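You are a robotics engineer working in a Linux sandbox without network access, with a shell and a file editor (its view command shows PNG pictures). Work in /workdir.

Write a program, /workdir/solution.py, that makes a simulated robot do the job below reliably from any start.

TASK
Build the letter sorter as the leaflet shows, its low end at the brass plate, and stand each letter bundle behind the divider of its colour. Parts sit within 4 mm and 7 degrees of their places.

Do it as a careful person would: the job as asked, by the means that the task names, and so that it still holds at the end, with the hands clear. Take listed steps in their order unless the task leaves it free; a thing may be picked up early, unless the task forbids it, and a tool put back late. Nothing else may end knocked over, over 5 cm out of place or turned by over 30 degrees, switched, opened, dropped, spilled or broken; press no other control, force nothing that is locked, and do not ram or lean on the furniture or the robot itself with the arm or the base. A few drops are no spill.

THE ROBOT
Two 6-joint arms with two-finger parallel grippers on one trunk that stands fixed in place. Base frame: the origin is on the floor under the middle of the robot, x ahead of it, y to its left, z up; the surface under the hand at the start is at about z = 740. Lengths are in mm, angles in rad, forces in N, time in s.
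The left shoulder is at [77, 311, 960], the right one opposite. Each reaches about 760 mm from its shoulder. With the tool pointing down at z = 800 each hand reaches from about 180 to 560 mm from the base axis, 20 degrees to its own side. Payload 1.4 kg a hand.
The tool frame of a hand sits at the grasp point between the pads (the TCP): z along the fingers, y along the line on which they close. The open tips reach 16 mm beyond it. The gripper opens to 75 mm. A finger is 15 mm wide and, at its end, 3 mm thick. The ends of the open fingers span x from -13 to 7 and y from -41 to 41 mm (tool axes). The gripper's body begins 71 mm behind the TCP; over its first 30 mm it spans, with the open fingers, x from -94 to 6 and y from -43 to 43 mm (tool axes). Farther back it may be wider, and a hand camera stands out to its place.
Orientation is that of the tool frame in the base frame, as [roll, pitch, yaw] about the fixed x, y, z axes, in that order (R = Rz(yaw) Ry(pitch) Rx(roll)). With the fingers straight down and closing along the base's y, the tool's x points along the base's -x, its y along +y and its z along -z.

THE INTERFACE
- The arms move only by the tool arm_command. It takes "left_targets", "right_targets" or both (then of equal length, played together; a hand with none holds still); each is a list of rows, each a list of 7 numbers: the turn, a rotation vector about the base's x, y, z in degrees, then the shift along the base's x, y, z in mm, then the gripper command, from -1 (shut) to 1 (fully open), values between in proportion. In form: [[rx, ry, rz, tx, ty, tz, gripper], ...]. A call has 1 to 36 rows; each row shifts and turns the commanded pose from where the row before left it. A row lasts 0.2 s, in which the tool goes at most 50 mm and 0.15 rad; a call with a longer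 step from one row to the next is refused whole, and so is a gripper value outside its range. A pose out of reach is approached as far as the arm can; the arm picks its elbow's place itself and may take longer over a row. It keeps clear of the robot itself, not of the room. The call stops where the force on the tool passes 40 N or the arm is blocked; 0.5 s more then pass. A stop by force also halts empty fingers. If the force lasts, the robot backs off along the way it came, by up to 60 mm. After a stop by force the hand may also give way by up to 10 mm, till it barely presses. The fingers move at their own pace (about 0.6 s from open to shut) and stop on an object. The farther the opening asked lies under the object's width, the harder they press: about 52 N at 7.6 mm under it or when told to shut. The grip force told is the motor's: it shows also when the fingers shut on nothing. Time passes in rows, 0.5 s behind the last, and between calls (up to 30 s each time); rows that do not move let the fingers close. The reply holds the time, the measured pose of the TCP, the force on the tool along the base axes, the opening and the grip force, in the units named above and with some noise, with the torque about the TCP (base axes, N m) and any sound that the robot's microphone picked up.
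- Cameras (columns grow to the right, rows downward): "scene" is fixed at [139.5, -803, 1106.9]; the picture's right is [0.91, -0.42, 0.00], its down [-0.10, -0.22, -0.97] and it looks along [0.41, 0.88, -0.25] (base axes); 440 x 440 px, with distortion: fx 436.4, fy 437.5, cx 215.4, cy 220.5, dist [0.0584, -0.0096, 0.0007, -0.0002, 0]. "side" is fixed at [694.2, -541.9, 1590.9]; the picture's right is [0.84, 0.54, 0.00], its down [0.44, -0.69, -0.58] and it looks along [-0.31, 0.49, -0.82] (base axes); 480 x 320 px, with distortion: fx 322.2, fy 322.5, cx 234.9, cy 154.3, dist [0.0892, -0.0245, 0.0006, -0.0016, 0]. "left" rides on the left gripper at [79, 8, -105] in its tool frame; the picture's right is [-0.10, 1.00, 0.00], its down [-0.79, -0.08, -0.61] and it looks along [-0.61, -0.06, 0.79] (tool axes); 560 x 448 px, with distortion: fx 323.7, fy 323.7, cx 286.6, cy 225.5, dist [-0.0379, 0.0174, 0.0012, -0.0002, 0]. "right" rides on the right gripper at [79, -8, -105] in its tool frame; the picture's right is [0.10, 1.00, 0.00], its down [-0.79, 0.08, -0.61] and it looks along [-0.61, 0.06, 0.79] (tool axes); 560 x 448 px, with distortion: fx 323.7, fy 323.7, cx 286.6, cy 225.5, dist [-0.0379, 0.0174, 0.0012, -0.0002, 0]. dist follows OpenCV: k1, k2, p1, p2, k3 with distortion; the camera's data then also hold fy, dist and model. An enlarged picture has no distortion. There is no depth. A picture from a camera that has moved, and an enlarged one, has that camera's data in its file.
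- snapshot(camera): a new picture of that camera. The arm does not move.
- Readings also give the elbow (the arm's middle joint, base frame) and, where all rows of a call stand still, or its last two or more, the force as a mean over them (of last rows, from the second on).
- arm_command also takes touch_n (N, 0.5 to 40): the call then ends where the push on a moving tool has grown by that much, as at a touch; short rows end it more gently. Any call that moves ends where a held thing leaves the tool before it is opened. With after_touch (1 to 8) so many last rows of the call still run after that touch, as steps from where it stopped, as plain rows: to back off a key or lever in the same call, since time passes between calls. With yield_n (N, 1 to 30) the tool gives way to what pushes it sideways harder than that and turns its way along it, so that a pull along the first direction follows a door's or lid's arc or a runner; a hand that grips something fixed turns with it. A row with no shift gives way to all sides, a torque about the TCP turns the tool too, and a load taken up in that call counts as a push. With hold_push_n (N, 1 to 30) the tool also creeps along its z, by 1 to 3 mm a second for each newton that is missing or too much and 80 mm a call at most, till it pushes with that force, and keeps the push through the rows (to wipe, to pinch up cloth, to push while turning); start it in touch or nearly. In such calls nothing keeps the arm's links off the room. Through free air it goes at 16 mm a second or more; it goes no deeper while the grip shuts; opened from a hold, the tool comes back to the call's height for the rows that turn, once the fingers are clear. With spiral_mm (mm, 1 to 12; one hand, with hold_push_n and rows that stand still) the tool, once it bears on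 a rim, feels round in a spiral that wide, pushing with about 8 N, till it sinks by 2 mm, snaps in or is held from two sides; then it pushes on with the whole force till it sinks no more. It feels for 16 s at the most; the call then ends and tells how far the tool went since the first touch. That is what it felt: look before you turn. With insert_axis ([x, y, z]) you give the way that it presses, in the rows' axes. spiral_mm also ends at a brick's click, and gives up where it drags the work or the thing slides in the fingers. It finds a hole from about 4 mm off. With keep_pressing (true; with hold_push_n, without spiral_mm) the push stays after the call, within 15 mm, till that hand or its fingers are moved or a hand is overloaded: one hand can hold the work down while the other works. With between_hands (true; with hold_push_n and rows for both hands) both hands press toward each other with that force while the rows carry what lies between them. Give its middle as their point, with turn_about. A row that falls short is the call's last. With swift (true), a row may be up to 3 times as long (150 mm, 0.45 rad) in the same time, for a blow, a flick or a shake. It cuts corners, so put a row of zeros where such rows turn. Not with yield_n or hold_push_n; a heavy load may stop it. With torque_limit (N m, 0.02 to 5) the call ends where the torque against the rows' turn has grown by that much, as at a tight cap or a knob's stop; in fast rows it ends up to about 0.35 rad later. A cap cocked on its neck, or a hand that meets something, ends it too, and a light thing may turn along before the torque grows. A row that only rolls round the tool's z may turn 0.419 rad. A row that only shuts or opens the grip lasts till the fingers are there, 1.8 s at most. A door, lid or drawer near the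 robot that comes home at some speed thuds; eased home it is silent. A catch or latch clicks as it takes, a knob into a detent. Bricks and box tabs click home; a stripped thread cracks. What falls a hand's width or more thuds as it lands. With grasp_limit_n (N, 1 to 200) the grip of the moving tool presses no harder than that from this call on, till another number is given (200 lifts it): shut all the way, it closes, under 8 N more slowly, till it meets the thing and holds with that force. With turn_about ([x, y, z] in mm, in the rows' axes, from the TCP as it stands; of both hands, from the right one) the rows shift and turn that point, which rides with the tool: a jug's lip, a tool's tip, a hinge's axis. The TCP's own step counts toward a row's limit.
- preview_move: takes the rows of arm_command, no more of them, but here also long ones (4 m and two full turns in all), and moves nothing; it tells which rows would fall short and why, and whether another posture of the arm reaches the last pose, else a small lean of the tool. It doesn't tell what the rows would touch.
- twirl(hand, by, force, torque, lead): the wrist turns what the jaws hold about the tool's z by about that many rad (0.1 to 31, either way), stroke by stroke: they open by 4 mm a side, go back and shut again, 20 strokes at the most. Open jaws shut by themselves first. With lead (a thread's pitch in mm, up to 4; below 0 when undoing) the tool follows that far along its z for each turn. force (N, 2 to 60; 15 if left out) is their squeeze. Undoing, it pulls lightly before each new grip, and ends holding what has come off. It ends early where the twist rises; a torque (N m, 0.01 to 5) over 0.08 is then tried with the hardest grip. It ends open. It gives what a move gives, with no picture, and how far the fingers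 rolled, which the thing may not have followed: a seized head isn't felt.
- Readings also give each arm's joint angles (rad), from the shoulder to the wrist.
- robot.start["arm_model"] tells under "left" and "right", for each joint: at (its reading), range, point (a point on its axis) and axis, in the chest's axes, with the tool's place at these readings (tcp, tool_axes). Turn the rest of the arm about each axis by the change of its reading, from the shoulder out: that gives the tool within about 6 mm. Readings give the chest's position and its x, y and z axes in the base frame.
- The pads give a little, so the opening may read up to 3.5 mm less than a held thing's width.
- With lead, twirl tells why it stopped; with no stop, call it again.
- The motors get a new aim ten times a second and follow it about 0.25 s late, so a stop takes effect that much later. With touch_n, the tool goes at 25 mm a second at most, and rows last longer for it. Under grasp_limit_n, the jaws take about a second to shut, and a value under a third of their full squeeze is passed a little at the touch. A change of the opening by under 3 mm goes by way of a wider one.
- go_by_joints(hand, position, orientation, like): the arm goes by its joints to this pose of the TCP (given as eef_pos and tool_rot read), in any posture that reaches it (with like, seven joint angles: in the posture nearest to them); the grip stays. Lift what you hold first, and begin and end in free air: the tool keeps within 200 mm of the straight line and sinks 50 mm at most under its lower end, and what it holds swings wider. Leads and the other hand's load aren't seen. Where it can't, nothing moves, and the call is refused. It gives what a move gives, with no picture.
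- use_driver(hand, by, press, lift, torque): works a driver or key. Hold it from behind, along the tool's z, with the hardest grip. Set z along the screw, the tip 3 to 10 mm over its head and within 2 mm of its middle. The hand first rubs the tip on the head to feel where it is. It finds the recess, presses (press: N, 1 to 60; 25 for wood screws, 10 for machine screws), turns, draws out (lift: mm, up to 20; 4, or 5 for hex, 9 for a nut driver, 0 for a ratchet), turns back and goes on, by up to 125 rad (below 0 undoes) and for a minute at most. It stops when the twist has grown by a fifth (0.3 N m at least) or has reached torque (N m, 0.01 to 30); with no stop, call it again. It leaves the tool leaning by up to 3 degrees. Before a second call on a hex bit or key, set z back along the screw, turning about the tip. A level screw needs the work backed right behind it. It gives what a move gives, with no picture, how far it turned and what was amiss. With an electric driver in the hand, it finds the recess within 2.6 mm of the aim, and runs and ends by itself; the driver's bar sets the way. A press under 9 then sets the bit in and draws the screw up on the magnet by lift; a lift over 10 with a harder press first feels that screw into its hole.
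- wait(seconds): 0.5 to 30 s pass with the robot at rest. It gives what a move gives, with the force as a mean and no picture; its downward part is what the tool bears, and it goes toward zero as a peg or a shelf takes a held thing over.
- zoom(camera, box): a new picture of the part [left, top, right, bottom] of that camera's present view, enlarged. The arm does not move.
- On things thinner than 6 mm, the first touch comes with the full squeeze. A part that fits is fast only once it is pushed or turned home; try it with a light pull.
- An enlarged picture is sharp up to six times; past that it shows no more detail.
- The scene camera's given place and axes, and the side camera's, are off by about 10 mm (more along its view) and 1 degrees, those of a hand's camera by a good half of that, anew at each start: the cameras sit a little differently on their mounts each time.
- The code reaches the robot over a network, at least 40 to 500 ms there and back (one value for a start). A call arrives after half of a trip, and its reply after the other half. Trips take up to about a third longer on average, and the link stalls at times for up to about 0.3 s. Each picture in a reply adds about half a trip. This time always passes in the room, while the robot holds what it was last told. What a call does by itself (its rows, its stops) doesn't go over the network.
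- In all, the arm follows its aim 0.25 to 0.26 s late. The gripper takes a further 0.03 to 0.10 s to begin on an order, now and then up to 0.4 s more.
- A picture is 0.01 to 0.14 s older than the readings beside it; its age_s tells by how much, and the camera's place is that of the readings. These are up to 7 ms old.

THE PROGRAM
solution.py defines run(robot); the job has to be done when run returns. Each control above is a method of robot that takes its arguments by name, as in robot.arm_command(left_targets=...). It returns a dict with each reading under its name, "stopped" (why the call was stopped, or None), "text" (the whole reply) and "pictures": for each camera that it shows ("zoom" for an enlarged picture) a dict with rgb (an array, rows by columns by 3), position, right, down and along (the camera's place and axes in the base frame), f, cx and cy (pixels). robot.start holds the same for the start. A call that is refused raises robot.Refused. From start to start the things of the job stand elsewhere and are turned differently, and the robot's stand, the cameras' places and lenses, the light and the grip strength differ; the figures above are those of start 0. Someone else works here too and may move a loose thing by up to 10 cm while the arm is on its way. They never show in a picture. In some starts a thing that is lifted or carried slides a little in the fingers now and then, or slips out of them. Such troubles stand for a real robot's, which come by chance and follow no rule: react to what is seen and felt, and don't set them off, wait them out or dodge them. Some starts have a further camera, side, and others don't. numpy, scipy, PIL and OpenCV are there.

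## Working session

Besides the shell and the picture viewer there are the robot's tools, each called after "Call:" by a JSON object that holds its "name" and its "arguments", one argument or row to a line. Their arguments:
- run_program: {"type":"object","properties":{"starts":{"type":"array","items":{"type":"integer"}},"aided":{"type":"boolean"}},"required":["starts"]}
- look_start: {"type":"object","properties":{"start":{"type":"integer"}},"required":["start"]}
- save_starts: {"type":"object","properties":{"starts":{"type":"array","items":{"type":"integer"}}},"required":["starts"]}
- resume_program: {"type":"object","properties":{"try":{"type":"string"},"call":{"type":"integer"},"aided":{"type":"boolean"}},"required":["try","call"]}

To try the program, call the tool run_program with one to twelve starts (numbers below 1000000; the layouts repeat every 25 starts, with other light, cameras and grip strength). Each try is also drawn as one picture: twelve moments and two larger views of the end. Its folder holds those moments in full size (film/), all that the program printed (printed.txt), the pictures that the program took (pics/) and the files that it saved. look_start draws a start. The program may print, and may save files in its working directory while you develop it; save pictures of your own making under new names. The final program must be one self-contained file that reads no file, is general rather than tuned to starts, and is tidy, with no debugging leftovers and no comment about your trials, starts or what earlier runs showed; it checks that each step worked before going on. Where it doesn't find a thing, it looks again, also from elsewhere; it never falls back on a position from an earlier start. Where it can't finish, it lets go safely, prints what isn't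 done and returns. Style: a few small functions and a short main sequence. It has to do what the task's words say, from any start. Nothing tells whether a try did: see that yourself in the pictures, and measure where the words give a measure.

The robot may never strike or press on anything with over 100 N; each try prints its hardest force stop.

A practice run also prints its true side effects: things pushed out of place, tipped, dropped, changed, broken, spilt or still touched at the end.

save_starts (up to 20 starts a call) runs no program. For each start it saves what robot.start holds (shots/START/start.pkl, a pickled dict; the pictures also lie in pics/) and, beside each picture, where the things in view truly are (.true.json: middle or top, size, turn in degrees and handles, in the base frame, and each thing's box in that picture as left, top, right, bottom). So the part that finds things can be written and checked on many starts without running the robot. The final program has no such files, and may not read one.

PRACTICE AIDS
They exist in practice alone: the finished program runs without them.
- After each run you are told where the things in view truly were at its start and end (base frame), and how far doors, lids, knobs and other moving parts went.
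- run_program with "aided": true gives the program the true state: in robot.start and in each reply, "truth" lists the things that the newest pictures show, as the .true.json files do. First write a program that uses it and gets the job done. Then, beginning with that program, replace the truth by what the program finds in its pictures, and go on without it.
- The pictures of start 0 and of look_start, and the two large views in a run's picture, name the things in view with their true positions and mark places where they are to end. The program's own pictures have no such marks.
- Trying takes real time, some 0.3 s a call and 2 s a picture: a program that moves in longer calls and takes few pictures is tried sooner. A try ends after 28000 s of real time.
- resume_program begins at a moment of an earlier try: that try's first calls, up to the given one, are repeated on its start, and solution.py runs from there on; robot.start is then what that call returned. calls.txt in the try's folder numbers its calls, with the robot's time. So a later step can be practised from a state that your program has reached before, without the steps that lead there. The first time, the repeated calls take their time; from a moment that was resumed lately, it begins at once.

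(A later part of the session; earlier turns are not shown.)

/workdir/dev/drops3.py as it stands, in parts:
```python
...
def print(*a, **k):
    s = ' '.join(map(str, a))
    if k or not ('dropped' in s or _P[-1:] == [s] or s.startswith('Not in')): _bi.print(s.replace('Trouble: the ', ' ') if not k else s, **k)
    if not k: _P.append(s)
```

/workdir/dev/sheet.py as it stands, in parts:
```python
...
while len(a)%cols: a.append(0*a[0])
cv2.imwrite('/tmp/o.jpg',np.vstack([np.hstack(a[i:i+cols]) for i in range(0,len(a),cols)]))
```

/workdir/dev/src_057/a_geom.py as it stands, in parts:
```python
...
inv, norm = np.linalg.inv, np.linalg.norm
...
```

Call:
{"name": "run_program", "arguments": {
  "starts": [502,505,508,509,510,512,513,514,516,517,518,520]
}}

```text
start 502: the program ran to its end; ended at 885 s after 516 calls; force stops 0; side effects: none; picture: runs/058_start502/film.png
truly, at the start (base frame, mm): sorter plinth middle [535.0, -122.0, 752.0], turned -92.0 degrees; stepped rail middle [594.0, 127.0, 797.0], turned -106.0 degrees; stepped rail middle [630.0, 117.0, 797.0], turned -106.0 degrees; green divider middle [523.0, 148.0, 794.0], turned -106.0 degrees; yellow divider middle [417.0, 180.0, 794.0], turned -106.0 degrees; red divider middle [559.0, 138.0, 794.0], turned -106.0 degrees; blue divider middle [452.0, 169.0, 794.0], turned -106.0 degrees; black divider middle [488.0, 159.0, 794.0], turned -106.0 degrees; green letter bundle middle [578.0, -326.0, 793.0], turned -86.0 degrees; yellow letter bundle middle [463.0, -334.0, 793.0], turned -86.0 degrees; red letter bundle middle [636.0, -321.0, 793.0], turned -86.0 degrees; blue letter bundle middle [520.0, -330.0, 793.0], turned -86.0 degrees; letter holder middle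 [549.0, -328.0, 753.0], turned -86.0 degrees; board holder middle [523.0, 148.0, 751.0], turned -106.0 degrees
truly, at the end (base frame, mm): sorter plinth middle [441.0, -48.0, 752.0], turned -93.0 degrees; stepped rail middle [439.0, -98.0, 799.0], turned -3.0 degrees; stepped rail middle [444.0, 2.0, 799.0], turned -3.0 degrees; green divider middle [361.0, -43.0, 812.0], turned -93.0 degrees; yellow divider middle [401.0, -46.0, 826.0], turned -93.0 degrees; red divider middle [441.0, -48.0, 840.0], turned -93.0 degrees; blue divider middle [481.0, -50.0, 854.0], turned 87.0 degrees; black divider middle [523.0, -52.0, 868.0], turned -93.0 degrees; green letter bundle middle [380.0, -46.0, 851.0], turned -93.0 degrees; yellow letter bundle middle [421.0, -47.0, 865.0], turned -93.0 degrees; red letter bundle middle [461.0, -48.0, 879.0], turned -93.0 degrees; blue letter bundle middle [501.0, -51.0, 893.0], turned 87.0 degrees; letter holder middle [559.0, -329.0, 753.0], turned -86.0 degrees; board holder middle [531.0, 170.0, 751.0], turned -96.0 degrees
The sorter is built and filled.

start 505: the program ran to its end; ended at 754 s after 456 calls; force stops 0; side effects: none; picture: runs/058_start505/film.png
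truly, at the start (base frame, mm): sorter plinth middle [447.0, -93.0, 752.0], turned -98.0 degrees; stepped rail middle [562.0, 157.0, 797.0], turned -104.0 degrees; stepped rail middle [598.0, 148.0, 797.0], turned -104.0 degrees; green divider middle [490.0, 174.0, 794.0], turned -104.0 degrees; yellow divider middle [382.0, 200.0, 794.0], turned -104.0 degrees; red divider middle [526.0, 165.0, 794.0], turned -104.0 degrees; blue divider middle [418.0, 192.0, 794.0], turned -104.0 degrees; black divider middle [454.0, 183.0, 794.0], turned -104.0 degrees; green letter bundle middle [554.0, -312.0, 793.0], turned -86.0 degrees; yellow letter bundle middle [438.0, -320.0, 793.0], turned -86.0 degrees; red letter bundle middle [612.0, -307.0, 793.0], turned -86.0 degrees; blue letter bundle middle [496.0, -316.0, 793.0], turned -86.0 degrees; letter holder middle [525.0, -314.0, 753.0], turned -86.0 degrees; board holder middle [490.0, 174.0, 751.0], turned -104.0 degrees
truly, at the end (base frame, mm): sorter plinth middle [394.0, -49.0, 752.0], turned -98.0 degrees; stepped rail middle [387.0, -99.0, 799.0], turned -8.0 degrees; stepped rail middle [401.0, 0.0, 799.0], turned -8.0 degrees; green divider middle [315.0, -39.0, 812.0], turned -98.0 degrees; yellow divider middle [354.0, -44.0, 826.0], turned -98.0 degrees; red divider middle [394.0, -49.0, 840.0], turned -98.0 degrees; blue divider middle [433.0, -55.0, 854.0], turned -98.0 degrees; black divider middle [475.0, -60.0, 868.0], turned -98.0 degrees; green letter bundle middle [334.0, -41.0, 851.0], turned -98.0 degrees; yellow letter bundle middle [374.0, -47.0, 865.0], turned -98.0 degrees; red letter bundle middle [414.0, -52.0, 879.0], turned 82.0 degrees; blue letter bundle middle [454.0, -59.0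, 893.0], turned -98.0 degrees; letter holder middle [527.0, -313.0, 753.0], turned -86.0 degrees; board holder middle [502.0, 180.0, 751.0], turned -104.0 degrees
The sorter is built and filled.

start 508: the program ran to its end; ended at 1102 s after 522 calls; force stops 0; side effects: none; picture: runs/058_start508/film.png
truly, at the start (base frame, mm): sorter plinth middle [482.0, 8.0, 752.0], turned -89.0 degrees; stepped rail middle [540.0, 235.0, 797.0], turned -102.0 degrees; stepped rail middle [576.0, 227.0, 797.0], turned -102.0 degrees; green divider middle [467.0, 251.0, 794.0], turned -102.0 degrees; yellow divider middle [359.0, 274.0, 794.0], turned -102.0 degrees; red divider middle [504.0, 243.0, 794.0], turned -102.0 degrees; blue divider middle [395.0, 267.0, 794.0], turned -102.0 degrees; black divider middle [431.0, 259.0, 794.0], turned -102.0 degrees; green letter bundle middle [560.0, -229.0, 793.0], turned -73.0 degrees; yellow letter bundle middle [449.0, -263.0, 793.0], turned -73.0 degrees; red letter bundle middle [616.0, -212.0, 793.0], turned -73.0 degrees; blue letter bundle middle [505.0, -246.0, 793.0], turned -73.0 degrees; letter holder middle [533.0, -238.0, 753.0], turned -73.0 degrees; board holder middle [467.0, 251.0, 751.0], turned -102.0 degrees
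truly, at the end (base frame, mm): sorter plinth middle [404.0, -9.0, 752.0], turned -80.0 degrees; stepped rail middle [414.0, -59.0, 799.0], turned 10.0 degrees; stepped rail middle [396.0, 40.0, 799.0], turned 10.0 degrees; green divider middle [326.0, -23.0, 812.0], turned 100.0 degrees; yellow divider middle [365.0, -16.0, 826.0], turned -80.0 degrees; red divider middle [405.0, -10.0, 840.0], turned -80.0 degrees; blue divider middle [444.0, -3.0, 854.0], turned -80.0 degrees; black divider middle [485.0, 5.0, 868.0], turned -80.0 degrees; green letter bundle middle [346.0, -20.0, 851.0], turned -80.0 degrees; yellow letter bundle middle [384.0, -13.0, 865.0], turned 100.0 degrees; red letter bundle middle [424.0, -5.0, 879.0], turned 100.0 degrees; blue letter bundle middle [463.0, 1.0, 893.0], turned 100.0 degrees; board holder middle [447.0, 253.0, 751.0], turned -103.0 degrees; letter holder middle [531.0, -238.0, 753.0], turned -75.0 degrees
Trouble: the first rail has not gone in.
Trouble: the left hand was stopped in row 14 (left hand): the held thing left the tool.
Trouble: the board holder is not where it was.
Trouble: the right hand was stopped in row 10 (right hand): the held thing left the tool.
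The sorter is built and filled.

start 509: the program ran to its end; ended at 741 s after 367 calls; force stops 0; side effects: none; picture: runs/058_start509/film.png
truly, at the start (base frame, mm): sorter plinth middle [435.0, -90.0, 752.0], turned -98.0 degrees; stepped rail middle [507.0, 161.0, 797.0], turned -107.0 degrees; stepped rail middle [542.0, 150.0, 797.0], turned -107.0 degrees; green divider middle [436.0, 182.0, 794.0], turned -107.0 degrees; yellow divider middle [330.0, 215.0, 794.0], turned -107.0 degrees; red divider middle [471.0, 172.0, 794.0], turned -107.0 degrees; blue divider middle [365.0, 204.0, 794.0], turned -107.0 degrees; black divider middle [401.0, 193.0, 794.0], turned -107.0 degrees; green letter bundle middle [434.0, -332.0, 793.0], turned -98.0 degrees; yellow letter bundle middle [319.0, -316.0, 793.0], turned -98.0 degrees; red letter bundle middle [491.0, -340.0, 793.0], turned -98.0 degrees; blue letter bundle middle [376.0, -324.0, 793.0], turned -98.0 degrees; letter holder middle [405.0, -328.0, 753.0], turned -98.0 degrees; board holder middle [436.0, 182.0, 751.0], turned -107.0 degrees
truly, at the end (base frame, mm): sorter plinth middle [389.0, -49.0, 752.0], turned -99.0 degrees; stepped rail middle [381.0, -98.0, 799.0], turned -9.0 degrees; stepped rail middle [397.0, 0.0, 799.0], turned -9.0 degrees; green divider middle [310.0, -36.0, 812.0], turned -99.0 degrees; yellow divider middle [350.0, -42.0, 826.0], turned -99.0 degrees; red divider middle [389.0, -48.0, 840.0], turned -99.0 degrees; blue divider middle [428.0, -56.0, 854.0], turned -99.0 degrees; black divider middle [468.0, -62.0, 868.0], turned -99.0 degrees; green letter bundle middle [330.0, -39.0, 851.0], turned -100.0 degrees; yellow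 letter bundle middle [370.0, -46.0, 865.0], turned -100.0 degrees; red letter bundle middle [409.0, -53.0, 879.0], turned -100.0 degrees; blue letter bundle middle [448.0, -60.0, 893.0], turned -100.0 degrees; letter holder middle [405.0, -328.0, 753.0], turned -98.0 degrees; board holder middle [419.0, 186.0, 751.0], turned -107.0 degrees
The sorter is built and filled.

start 510: the program ran to its end; ended at 659 s after 371 calls; force stops 0; side effects: none; picture: runs/058_start510/film.png
truly, at the start (base frame, mm): sorter plinth middle [451.0, 5.0, 752.0], turned -113.0 degrees; stepped rail middle [488.0, 265.0, 797.0], turned -106.0 degrees; stepped rail middle [524.0, 254.0, 797.0], turned -106.0 degrees; green divider middle [417.0, 285.0, 794.0], turned -106.0 degrees; yellow divider middle [311.0, 316.0, 794.0], turned -106.0 degrees; red divider middle [453.0, 275.0, 794.0], turned -106.0 degrees; blue divider middle [346.0, 305.0, 794.0], turned -106.0 degrees; black divider middle [382.0, 295.0, 794.0], turned -106.0 degrees; green letter bundle middle [467.0, -289.0, 793.0], turned -111.0 degrees; yellow letter bundle middle [359.0, -248.0, 793.0], turned -111.0 degrees; red letter bundle middle [522.0, -309.0, 793.0], turned -111.0 degrees; blue letter bundle middle [413.0, -268.0, 793.0], turned -111.0 degrees; board holder middle [417.0, 285.0, 751.0], turned -106.0 degrees; letter holder middle [440.0, -279.0, 753.0], turned -111.0 degrees
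truly, at the end (base frame, mm): sorter plinth middle [400.0, -24.0, 752.0], turned -102.0 degrees; stepped rail middle [390.0, -73.0, 799.0], turned -12.0 degrees; stepped rail middle [410.0, 25.0, 799.0], turned -12.0 degrees; green divider middle [322.0, -8.0, 812.0], turned -101.0 degrees; yellow divider middle [361.0, -15.0, 826.0], turned -101.0 degrees; red divider middle [400.0, -23.0, 840.0], turned -101.0 degrees; blue divider middle [439.0, -32.0, 854.0], turned -101.0 degrees; black divider middle [480.0, -40.0, 868.0], turned -101.0 degrees; green letter bundle middle [341.0, -11.0, 851.0], turned -102.0 degrees; yellow letter bundle middle [380.0, -19.0, 865.0], turned -101.0 degrees; red letter bundle middle [418.0, -30.0, 879.0], turned -101.0 degrees; blue letter bundle middle [458.0, -36.0, 893.0], turned -102.0 degrees; letter holder middle [440.0, -279.0, 753.0], turned -111.0 degrees; board holder middle [417.0, 285.0, 751.0], turned -106.0 degrees
The sorter is built and filled.

start 512: the program ran to its end; ended at 929 s after 510 calls; force stops 1, the hardest at 42 N; side effects: none; picture: runs/058_start512/film.png
truly, at the start (base frame, mm): sorter plinth middle [494.0, -69.0, 752.0], turned 179.0 degrees; stepped rail middle [652.0, 210.0, 797.0], turned -97.0 degrees; stepped rail middle [689.0, 205.0, 797.0], turned -97.0 degrees; green divider middle [579.0, 219.0, 794.0], turned -97.0 degrees; yellow divider middle [469.0, 232.0, 794.0], turned -97.0 degrees; red divider middle [616.0, 214.0, 794.0], turned -97.0 degrees; blue divider middle [505.0, 228.0, 794.0], turned -97.0 degrees; black divider middle [542.0, 223.0, 794.0], turned -97.0 degrees; green letter bundle middle [579.0, -292.0, 793.0], turned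 -75.0 degrees; yellow letter bundle middle [467.0, -321.0, 793.0], turned -75.0 degrees; red letter bundle middle [635.0, -277.0, 793.0], turned -75.0 degrees; blue letter bundle middle [523.0, -307.0, 793.0], turned -75.0 degrees; letter holder middle [551.0, -299.0, 753.0], turned -75.0 degrees; board holder middle [579.0, 219.0, 751.0], turned -97.0 degrees
truly, at the end (base frame, mm): sorter plinth middle [437.0, -89.0, 752.0], turned 180.0 degrees; stepped rail middle [387.0, -89.0, 799.0], turned -90.0 degrees; stepped rail middle [487.0, -90.0, 799.0], turned -90.0 degrees; green divider middle [438.0, -10.0, 812.0], turned 180.0 degrees; yellow divider middle [438.0, -49.0, 826.0], turned 180.0 degrees; red divider middle [437.0, -89.0, 840.0], turned 0.0 degrees; blue divider middle [437.0, -129.0, 854.0], turned 0.0 degrees; black divider middle [437.0, -169.0, 868.0], turned 0.0 degrees; green letter bundle middle [437.0, -30.0, 851.0], turned 180.0 degrees; yellow letter bundle middle [437.0, -69.0, 865.0], turned -180.0 degrees; red letter bundle middle [437.0, -109.0, 879.0], turned -180.0 degrees; blue letter bundle middle [436.0, -149.0, 893.0], turned -180.0 degrees; letter holder middle [553.0, -298.0, 753.0], turned -76.0 degrees; board holder middle [547.0, 226.0, 751.0], turned -98.0 degrees
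Trouble: the board holder is not where it was.
The sorter is built and filled.

start 513: the program ran to its end; ended at 962 s after 453 calls; force stops 0; side effects: none; picture: runs/058_start513/film.png
truly, at the start (base frame, mm): sorter plinth middle [486.0, -22.0, 752.0], turned 82.0 degrees; stepped rail middle [558.0, 233.0, 797.0], turned -93.0 degrees; stepped rail middle [595.0, 232.0, 797.0], turned -93.0 degrees; green divider middle [484.0, 237.0, 794.0], turned -93.0 degrees; yellow divider middle [373.0, 242.0, 794.0], turned -93.0 degrees; red divider middle [521.0, 235.0, 794.0], turned -93.0 degrees; blue divider middle [410.0, 240.0, 794.0], turned -93.0 degrees; black divider middle [447.0, 239.0, 794.0], turned -93.0 degrees; green letter bundle middle [565.0, -278.0, 793.0], turned -101.0 degrees; yellow letter bundle middle [452.0, -256.0, 793.0], turned -101.0 degrees; red letter bundle middle [622.0, -290.0, 793.0], turned -101.0 degrees; blue letter bundle middle [509.0, -267.0, 793.0], turned -101.0 degrees; letter holder middle [537.0, -273.0, 753.0], turned -101.0 degrees; board holder middle [484.0, 237.0, 751.0], turned -93.0 degrees
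truly, at the end (base frame, mm): sorter plinth middle [395.0, -28.0, 752.0], turned 81.0 degrees; stepped rail middle [402.0, 21.0, 799.0], turned 172.0 degrees; stepped rail middle [387.0, -78.0, 799.0], turned 172.0 degrees; green divider middle [474.0, -40.0, 812.0], turned 81.0 degrees; yellow divider middle [434.0, -34.0, 826.0], turned 81.0 degrees; red divider middle [395.0, -29.0, 840.0], turned 81.0 degrees; blue divider middle [355.0, -22.0, 854.0], turned 81.0 degrees; black divider middle [314.0, -16.0, 868.0], turned 81.0 degrees; green letter bundle middle [453.0, -36.0, 851.0], turned 82.0 degrees; yellow letter bundle middle [415.0, -31.0, 865.0], turned -98.0 degrees; red letter bundle middle [375.0, -25.0, 879.0], turned 81.0 degrees; blue letter bundle middle [336.0, -19.0, 893.0], turned 82.0 degrees; board holder middle [478.0, 234.0, 751.0], turned -94.0 degrees; letter holder middle [543.0, -269.0, 753.0], turned -99.0 degrees
The sorter is built and filled.

start 514: the program ran to its end; ended at 662 s after 401 calls; force stops 0; side effects: none; picture: runs/058_start514/film.png
truly, at the start (base frame, mm): sorter plinth middle [472.0, 1.0, 752.0], turned -98.0 degrees; stepped rail middle [584.0, 239.0, 797.0], turned -105.0 degrees; stepped rail middle [620.0, 230.0, 797.0], turned -105.0 degrees; green divider middle [512.0, 258.0, 794.0], turned -105.0 degrees; yellow divider middle [405.0, 287.0, 794.0], turned -105.0 degrees; red divider middle [548.0, 249.0, 794.0], turned -105.0 degrees; blue divider middle [441.0, 277.0, 794.0], turned -105.0 degrees; black divider middle [477.0, 268.0, 794.0], turned -105.0 degrees; green letter bundle middle [502.0, -246.0, 793.0], turned -79.0 degrees; yellow letter bundle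 middle [389.0, -268.0, 793.0], turned -79.0 degrees; red letter bundle middle [559.0, -234.0, 793.0], turned -79.0 degrees; blue letter bundle middle [446.0, -257.0, 793.0], turned -79.0 degrees; letter holder middle [474.0, -251.0, 753.0], turned -79.0 degrees; board holder middle [512.0, 258.0, 751.0], turned -105.0 degrees
truly, at the end (base frame, mm): sorter plinth middle [406.0, 4.0, 752.0], turned -98.0 degrees; stepped rail middle [400.0, -45.0, 799.0], turned -8.0 degrees; stepped rail middle [414.0, 54.0, 799.0], turned -8.0 degrees; green divider middle [328.0, 15.0, 812.0], turned -98.0 degrees; yellow divider middle [367.0, 10.0, 826.0], turned -98.0 degrees; red divider middle [407.0, 4.0, 840.0], turned -98.0 degrees; blue divider middle [447.0, -2.0, 854.0], turned -98.0 degrees; black divider middle [486.0, -6.0, 868.0], turned -98.0 degrees; green letter bundle middle [347.0, 12.0, 851.0], turned -98.0 degrees; yellow letter bundle middle [386.0, 6.0, 865.0], turned -98.0 degrees; red letter bundle middle [427.0, 1.0, 879.0], turned 82.0 degrees; blue letter bundle middle [468.0, -5.0, 893.0], turned -98.0 degrees; board holder middle [513.0, 260.0, 751.0], turned -106.0 degrees; letter holder middle [474.0, -251.0, 753.0], turned -79.0 degrees
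The sorter is built and filled.

start 516: the program ran to its end; ended at 768 s after 431 calls; force stops 0; side effects: none; picture: runs/058_start516/film.png
truly, at the start (base frame, mm): sorter plinth middle [500.0, -52.0, 752.0], turned -117.0 degrees; stepped rail middle [597.0, 233.0, 797.0], turned -81.0 degrees; stepped rail middle [634.0, 239.0, 797.0], turned -81.0 degrees; green divider middle [524.0, 221.0, 794.0], turned -81.0 degrees; yellow divider middle [415.0, 203.0, 794.0], turned -81.0 degrees; red divider middle [561.0, 227.0, 794.0], turned -81.0 degrees; blue divider middle [451.0, 209.0, 794.0], turned -81.0 degrees; black divider middle [488.0, 215.0, 794.0], turned -81.0 degrees; green letter bundle middle [471.0, -304.0, 793.0], turned -73.0 degrees; yellow letter bundle middle [361.0, -339.0, 793.0], turned -73.0 degrees; red letter bundle middle [527.0, -287.0, 793.0], turned -73.0 degrees; blue letter bundle middle [416.0, -321.0, 793.0], turned -73.0 degrees; letter holder middle [444.0, -313.0, 753.0], turned -73.0 degrees; board holder middle [524.0, 221.0, 751.0], turned -81.0 degrees
truly, at the end (base frame, mm): sorter plinth middle [394.0, -23.0, 752.0], turned -97.0 degrees; stepped rail middle [389.0, -73.0, 799.0], turned -7.0 degrees; stepped rail middle [401.0, 26.0, 799.0], turned -7.0 degrees; green divider middle [315.0, -15.0, 812.0], turned -97.0 degrees; yellow divider middle [355.0, -19.0, 826.0], turned -97.0 degrees; red divider middle [395.0, -23.0, 840.0], turned -97.0 degrees; blue divider middle [434.0, -28.0, 854.0], turned -97.0 degrees; black divider middle [476.0, -33.0, 868.0], turned -97.0 degrees; green letter bundle middle [336.0, -17.0, 851.0], turned -97.0 degrees; yellow letter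 bundle middle [375.0, -21.0, 865.0], turned 83.0 degrees; red letter bundle middle [415.0, -27.0, 879.0], turned -97.0 degrees; blue letter bundle middle [455.0, -32.0, 893.0], turned 83.0 degrees; letter holder middle [444.0, -313.0, 753.0], turned -73.0 degrees; board holder middle [530.0, 213.0, 751.0], turned -83.0 degrees
The sorter is built and filled.

start 517: the program ran to its end; ended at 862 s after 472 calls; force stops 0; side effects: none; picture: runs/058_start517/film.png
truly, at the start (base frame, mm): sorter plinth middle [523.0, -67.0, 752.0], turned -86.0 degrees; stepped rail middle [565.0, 181.0, 797.0], turned -88.0 degrees; stepped rail middle [602.0, 182.0, 797.0], turned -88.0 degrees; green divider middle [491.0, 178.0, 794.0], turned -88.0 degrees; yellow divider middle [380.0, 175.0, 794.0], turned -88.0 degrees; red divider middle [528.0, 180.0, 794.0], turned -88.0 degrees; blue divider middle [417.0, 176.0, 794.0], turned -88.0 degrees; black divider middle [454.0, 177.0, 794.0], turned -88.0 degrees; green letter bundle middle [530.0, -282.0, 793.0], turned -82.0 degrees; yellow letter bundle middle [416.0, -299.0, 793.0], turned -82.0 degrees; red letter bundle middle [588.0, -274.0, 793.0], turned -82.0 degrees; blue letter bundle middle [473.0, -290.0, 793.0], turned -82.0 degrees; letter holder middle [502.0, -286.0, 753.0], turned -82.0 degrees; board holder middle [491.0, 178.0, 751.0], turned -88.0 degrees
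truly, at the end (base frame, mm): sorter plinth middle [407.0, -43.0, 752.0], turned -97.0 degrees; stepped rail middle [401.0, -92.0, 799.0], turned -7.0 degrees; stepped rail middle [414.0, 7.0, 799.0], turned -7.0 degrees; green divider middle [328.0, -33.0, 812.0], turned -97.0 degrees; yellow divider middle [367.0, -38.0, 826.0], turned -97.0 degrees; red divider middle [407.0, -43.0, 840.0], turned -97.0 degrees; blue divider middle [447.0, -48.0, 854.0], turned -97.0 degrees; black divider middle [486.0, -52.0, 868.0], turned -97.0 degrees; green letter bundle middle [347.0, -36.0, 851.0], turned -97.0 degrees; yellow letter bundle middle [387.0, -41.0, 865.0], turned -97.0 degrees; red letter bundle middle [428.0, -44.0, 879.0], turned 83.0 degrees; blue letter bundle middle [466.0, -50.0, 893.0], turned -97.0 degrees; letter holder middle [477.0, -288.0, 753.0], turned -82.0 degrees; board holder middle [490.0, 178.0, 751.0], turned -90.0 degrees
Trouble: the left arm has come to the end of its reach.
Trouble: the left arm has come to the end of its reach.
The sorter is built and filled.

start 518: the program ran to its end; ended at 727 s after 391 calls; force stops 0; side effects: none; picture: runs/058_start518/film.png
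truly, at the start (base frame, mm): sorter plinth middle [462.0, -51.0, 752.0], turned -167.0 degrees; stepped rail middle [501.0, 220.0, 797.0], turned -84.0 degrees; stepped rail middle [538.0, 224.0, 797.0], turned -84.0 degrees; green divider middle [427.0, 213.0, 794.0], turned -84.0 degrees; yellow divider middle [317.0, 202.0, 794.0], turned -84.0 degrees; red divider middle [464.0, 216.0, 794.0], turned -84.0 degrees; blue divider middle [354.0, 205.0, 794.0], turned -84.0 degrees; black divider middle [390.0, 209.0, 794.0], turned -84.0 degrees; green letter bundle middle [454.0, -284.0, 793.0], turned -93.0 degrees; yellow letter bundle middle [338.0, -278.0, 793.0], turned -93.0 degrees; red letter bundle middle [512.0, -287.0, 793.0], turned -93.0 degrees; blue letter bundle middle [396.0, -281.0, 793.0], turned -93.0 degrees; letter holder middle [425.0, -282.0, 753.0], turned -93.0 degrees; board holder middle [427.0, 213.0, 751.0], turned -84.0 degrees; sorter leaflet middle [729.0, -175.0, 873.0], turned -99.0 degrees
truly, at the end (base frame, mm): sorter plinth middle [374.0, -37.0, 752.0], turned -166.0 degrees; stepped rail middle [325.0, -50.0, 799.0], turned -76.0 degrees; stepped rail middle [422.0, -26.0, 799.0], turned -76.0 degrees; green divider middle [354.0, 40.0, 812.0], turned -166.0 degrees; yellow divider middle [364.0, 1.0, 826.0], turned -166.0 degrees; red divider middle [374.0, -37.0, 840.0], turned -166.0 degrees; blue divider middle [384.0, -76.0, 854.0], turned -166.0 degrees; black divider middle [393.0, -117.0, 868.0], turned 14.0 degrees; green letter bundle middle [361.0, 23.0, 851.0], turned -166.0 degrees; yellow letter bundle middle [369.0, -17.0, 865.0], turned -166.0 degrees; red letter bundle middle [379.0, -56.0, 879.0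], turned -166.0 degrees; blue letter bundle middle [388.0, -97.0, 893.0], turned -166.0 degrees; letter holder middle [425.0, -282.0, 753.0], turned -93.0 degrees; board holder middle [427.0, 213.0, 751.0], turned -84.0 degrees
Trouble: the first rail has not gone in.
The sorter is built and filled.

start 520: the program ran to its end; ended at 928 s after 425 calls; force stops 0; side effects: none; picture: runs/058_start520/film.png
truly, at the start (base frame, mm): sorter plinth middle [453.0, 6.0, 752.0], turned -172.0 degrees; stepped rail middle [583.0, 301.0, 797.0], turned -80.0 degrees; stepped rail middle [619.0, 307.0, 797.0], turned -80.0 degrees; green divider middle [510.0, 288.0, 794.0], turned -80.0 degrees; yellow divider middle [400.0, 269.0, 794.0], turned -80.0 degrees; red divider middle [546.0, 294.0, 794.0], turned -80.0 degrees; blue divider middle [437.0, 275.0, 794.0], turned -80.0 degrees; black divider middle [473.0, 282.0, 794.0], turned -80.0 degrees; green letter bundle middle [559.0, -273.0, 793.0], turned -100.0 degrees; yellow letter bundle middle [445.0, -253.0, 793.0], turned -100.0 degrees; red letter bundle middle [616.0, -284.0, 793.0], turned -100.0 degrees; blue letter bundle middle [502.0, -263.0, 793.0], turned -100.0 degrees; letter holder middle [530.0, -268.0, 753.0], turned -100.0 degrees; board holder middle [510.0, 288.0, 751.0], turned -80.0 degrees
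truly, at the end (base frame, mm): sorter plinth middle [371.0, -23.0, 752.0], turned 178.0 degrees; stepped rail middle [321.0, -21.0, 799.0], turned -92.0 degrees; stepped rail middle [421.0, -25.0, 799.0], turned -92.0 degrees; green divider middle [375.0, 57.0, 812.0], turned 178.0 degrees; yellow divider middle [372.0, 17.0, 826.0], turned 178.0 degrees; red divider middle [371.0, -23.0, 840.0], turned 178.0 degrees; blue divider middle [370.0, -63.0, 854.0], turned 178.0 degrees; black divider middle [368.0, -105.0, 868.0], turned -2.0 degrees; green letter bundle middle [374.0, 37.0, 851.0], turned 178.0 degrees; yellow letter bundle middle [372.0, -2.0, 865.0], turned 178.0 degrees; red letter bundle middle [370.0, -41.0, 879.0], turned -2.0 degrees; blue letter bundle middle [369.0, -83.0, 893.0], turned 178.0 degrees; board holder middle [515.0, 285.0, 751.0], turned -82.0 degrees; letter holder middle [527.0, -270.0, 753.0], turned -101.0 degrees
The sorter is built and filled.
```

```bash
cd /workdir; cat > dev/ends.py <<'E'
import cv2,glob,numpy as np,sys
ims=[]
for d in sorted(glob.glob('/workdir/runs/%s_*'%sys.argv[1])):
    im=cv2.imread(sorted(glob.glob(d+'/film/*'))[11]); c=np.nonzero(im.sum((0,2))>3000)[0]
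    h,w=im.shape[:2]; im=im[:,(w-h)//2:(w+h)//2]
    im=cv2.resize(im,(380,380)); cv2.putText(im,d[-3:],(5,25),0,.8,(0,255,255),2); ims.append(im)
while len(ims)%4: ims.append(0*ims[0])
cv2.imwrite('/tmp/o.jpg',np.vstack([np.hstack(ims[i:i+4]) for i in range(0,len(ims),4)]))
E
python3 dev/ends.py 058; cat > dev/offs.py <<'E'
import numpy as np,sys
nom=np.array([(50,0),(-50,0)]+[(0,y) for y in(-80,-40,0,40,80,-60,-20,20,60)])
for l in sys.stdin:
    s,x,y,a,*v=map(float,l.split());a=np.radians(a);R=np.array([[np.cos(a),-np.sin(a)],[np.sin(a),np.cos(a)]])
    e=np.linalg.norm((np.reshape(v,(-1,2))-(x,y))@R-nom,axis=1);print(int(s),'max %.1f'%e.max(),end='; ')
E
python3 dev/offs.py <<'E'
502 441 -48 -93 439 -98 444 2 361 -43 401 -46 441 -48 481 -50 523 -52 380 -46 421 -47 461 -48 501 -51
505 394 -49 -98 387 -99 401 0 315 -39 354 -44 394 -49 433 -55 475 -60 334 -41 374 -47 414 -52 454 -59
508 404 -9 -80 414 -59 396 40 326 -23 365 -16 405 -10 444 -3 485 5 346 -20 384 -13 424 -5 463 1
509 389 -49 -99 381 -98 397 0 310 -36 350 -42 389 -48 428 -56 468 -62 330 -39 370 -46 409 -53 448 -60
510 400 -24 -102 390 -73 410 25 322 -8 361 -15 400 -23 439 -32 480 -40 341 -11 380 -19 418 -30 458 -36
512 437 -89 180 387 -89 487 -90 438 -10 438 -49 437 -89 437 -129 437 -169 437 -30 437 -69 437 -109 436 -149
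513 395 -28 81 402 21 387 -78 474 -40 434 -34 395 -29 355 -22 314 -16 453 -36 415 -31 375 -25 336 -19
514 406 4 -98 400 -45 414 54 328 15 367 10 407 4 447 -2 486 -6 347 12 386 6 427 1 468 -5
516 394 -23 -97 389 -73 401 26 315 -15 355 -19 395 -23 434 -28 476 -33 336 -17 375 -21 415 -27 455 -32
517 407 -43 -97 401 -92 414 7 328 -33 367 -38 407 -43 447 -48 486 -52 347 -36 387 -41 428 -44 466 -50
518 374 -37 -166 325 -50 422 -26 354 40 364 1 374 -37 384 -76 393 -117 361 23 369 -17 379 -56 388 -97
520 371 -23 178 321 -21 421 -25 375 57 372 17 371 -23 370 -63 368 -105 374 37 372 -2 370 -41 369 -83
E
echo; grep -n -i "stop\|force" runs/058_start512/calls.txt | head
```

```text
502 max 2.1; 505 max 1.8; 508 max 2.2; 509 max 1.6; 510 max 2.4; 512 max 1.4; 513 max 2.1; 514 max 2.7; 516 max 2.6; 517 max 1.8; 518 max 2.4; 520 max 2.1; 
```

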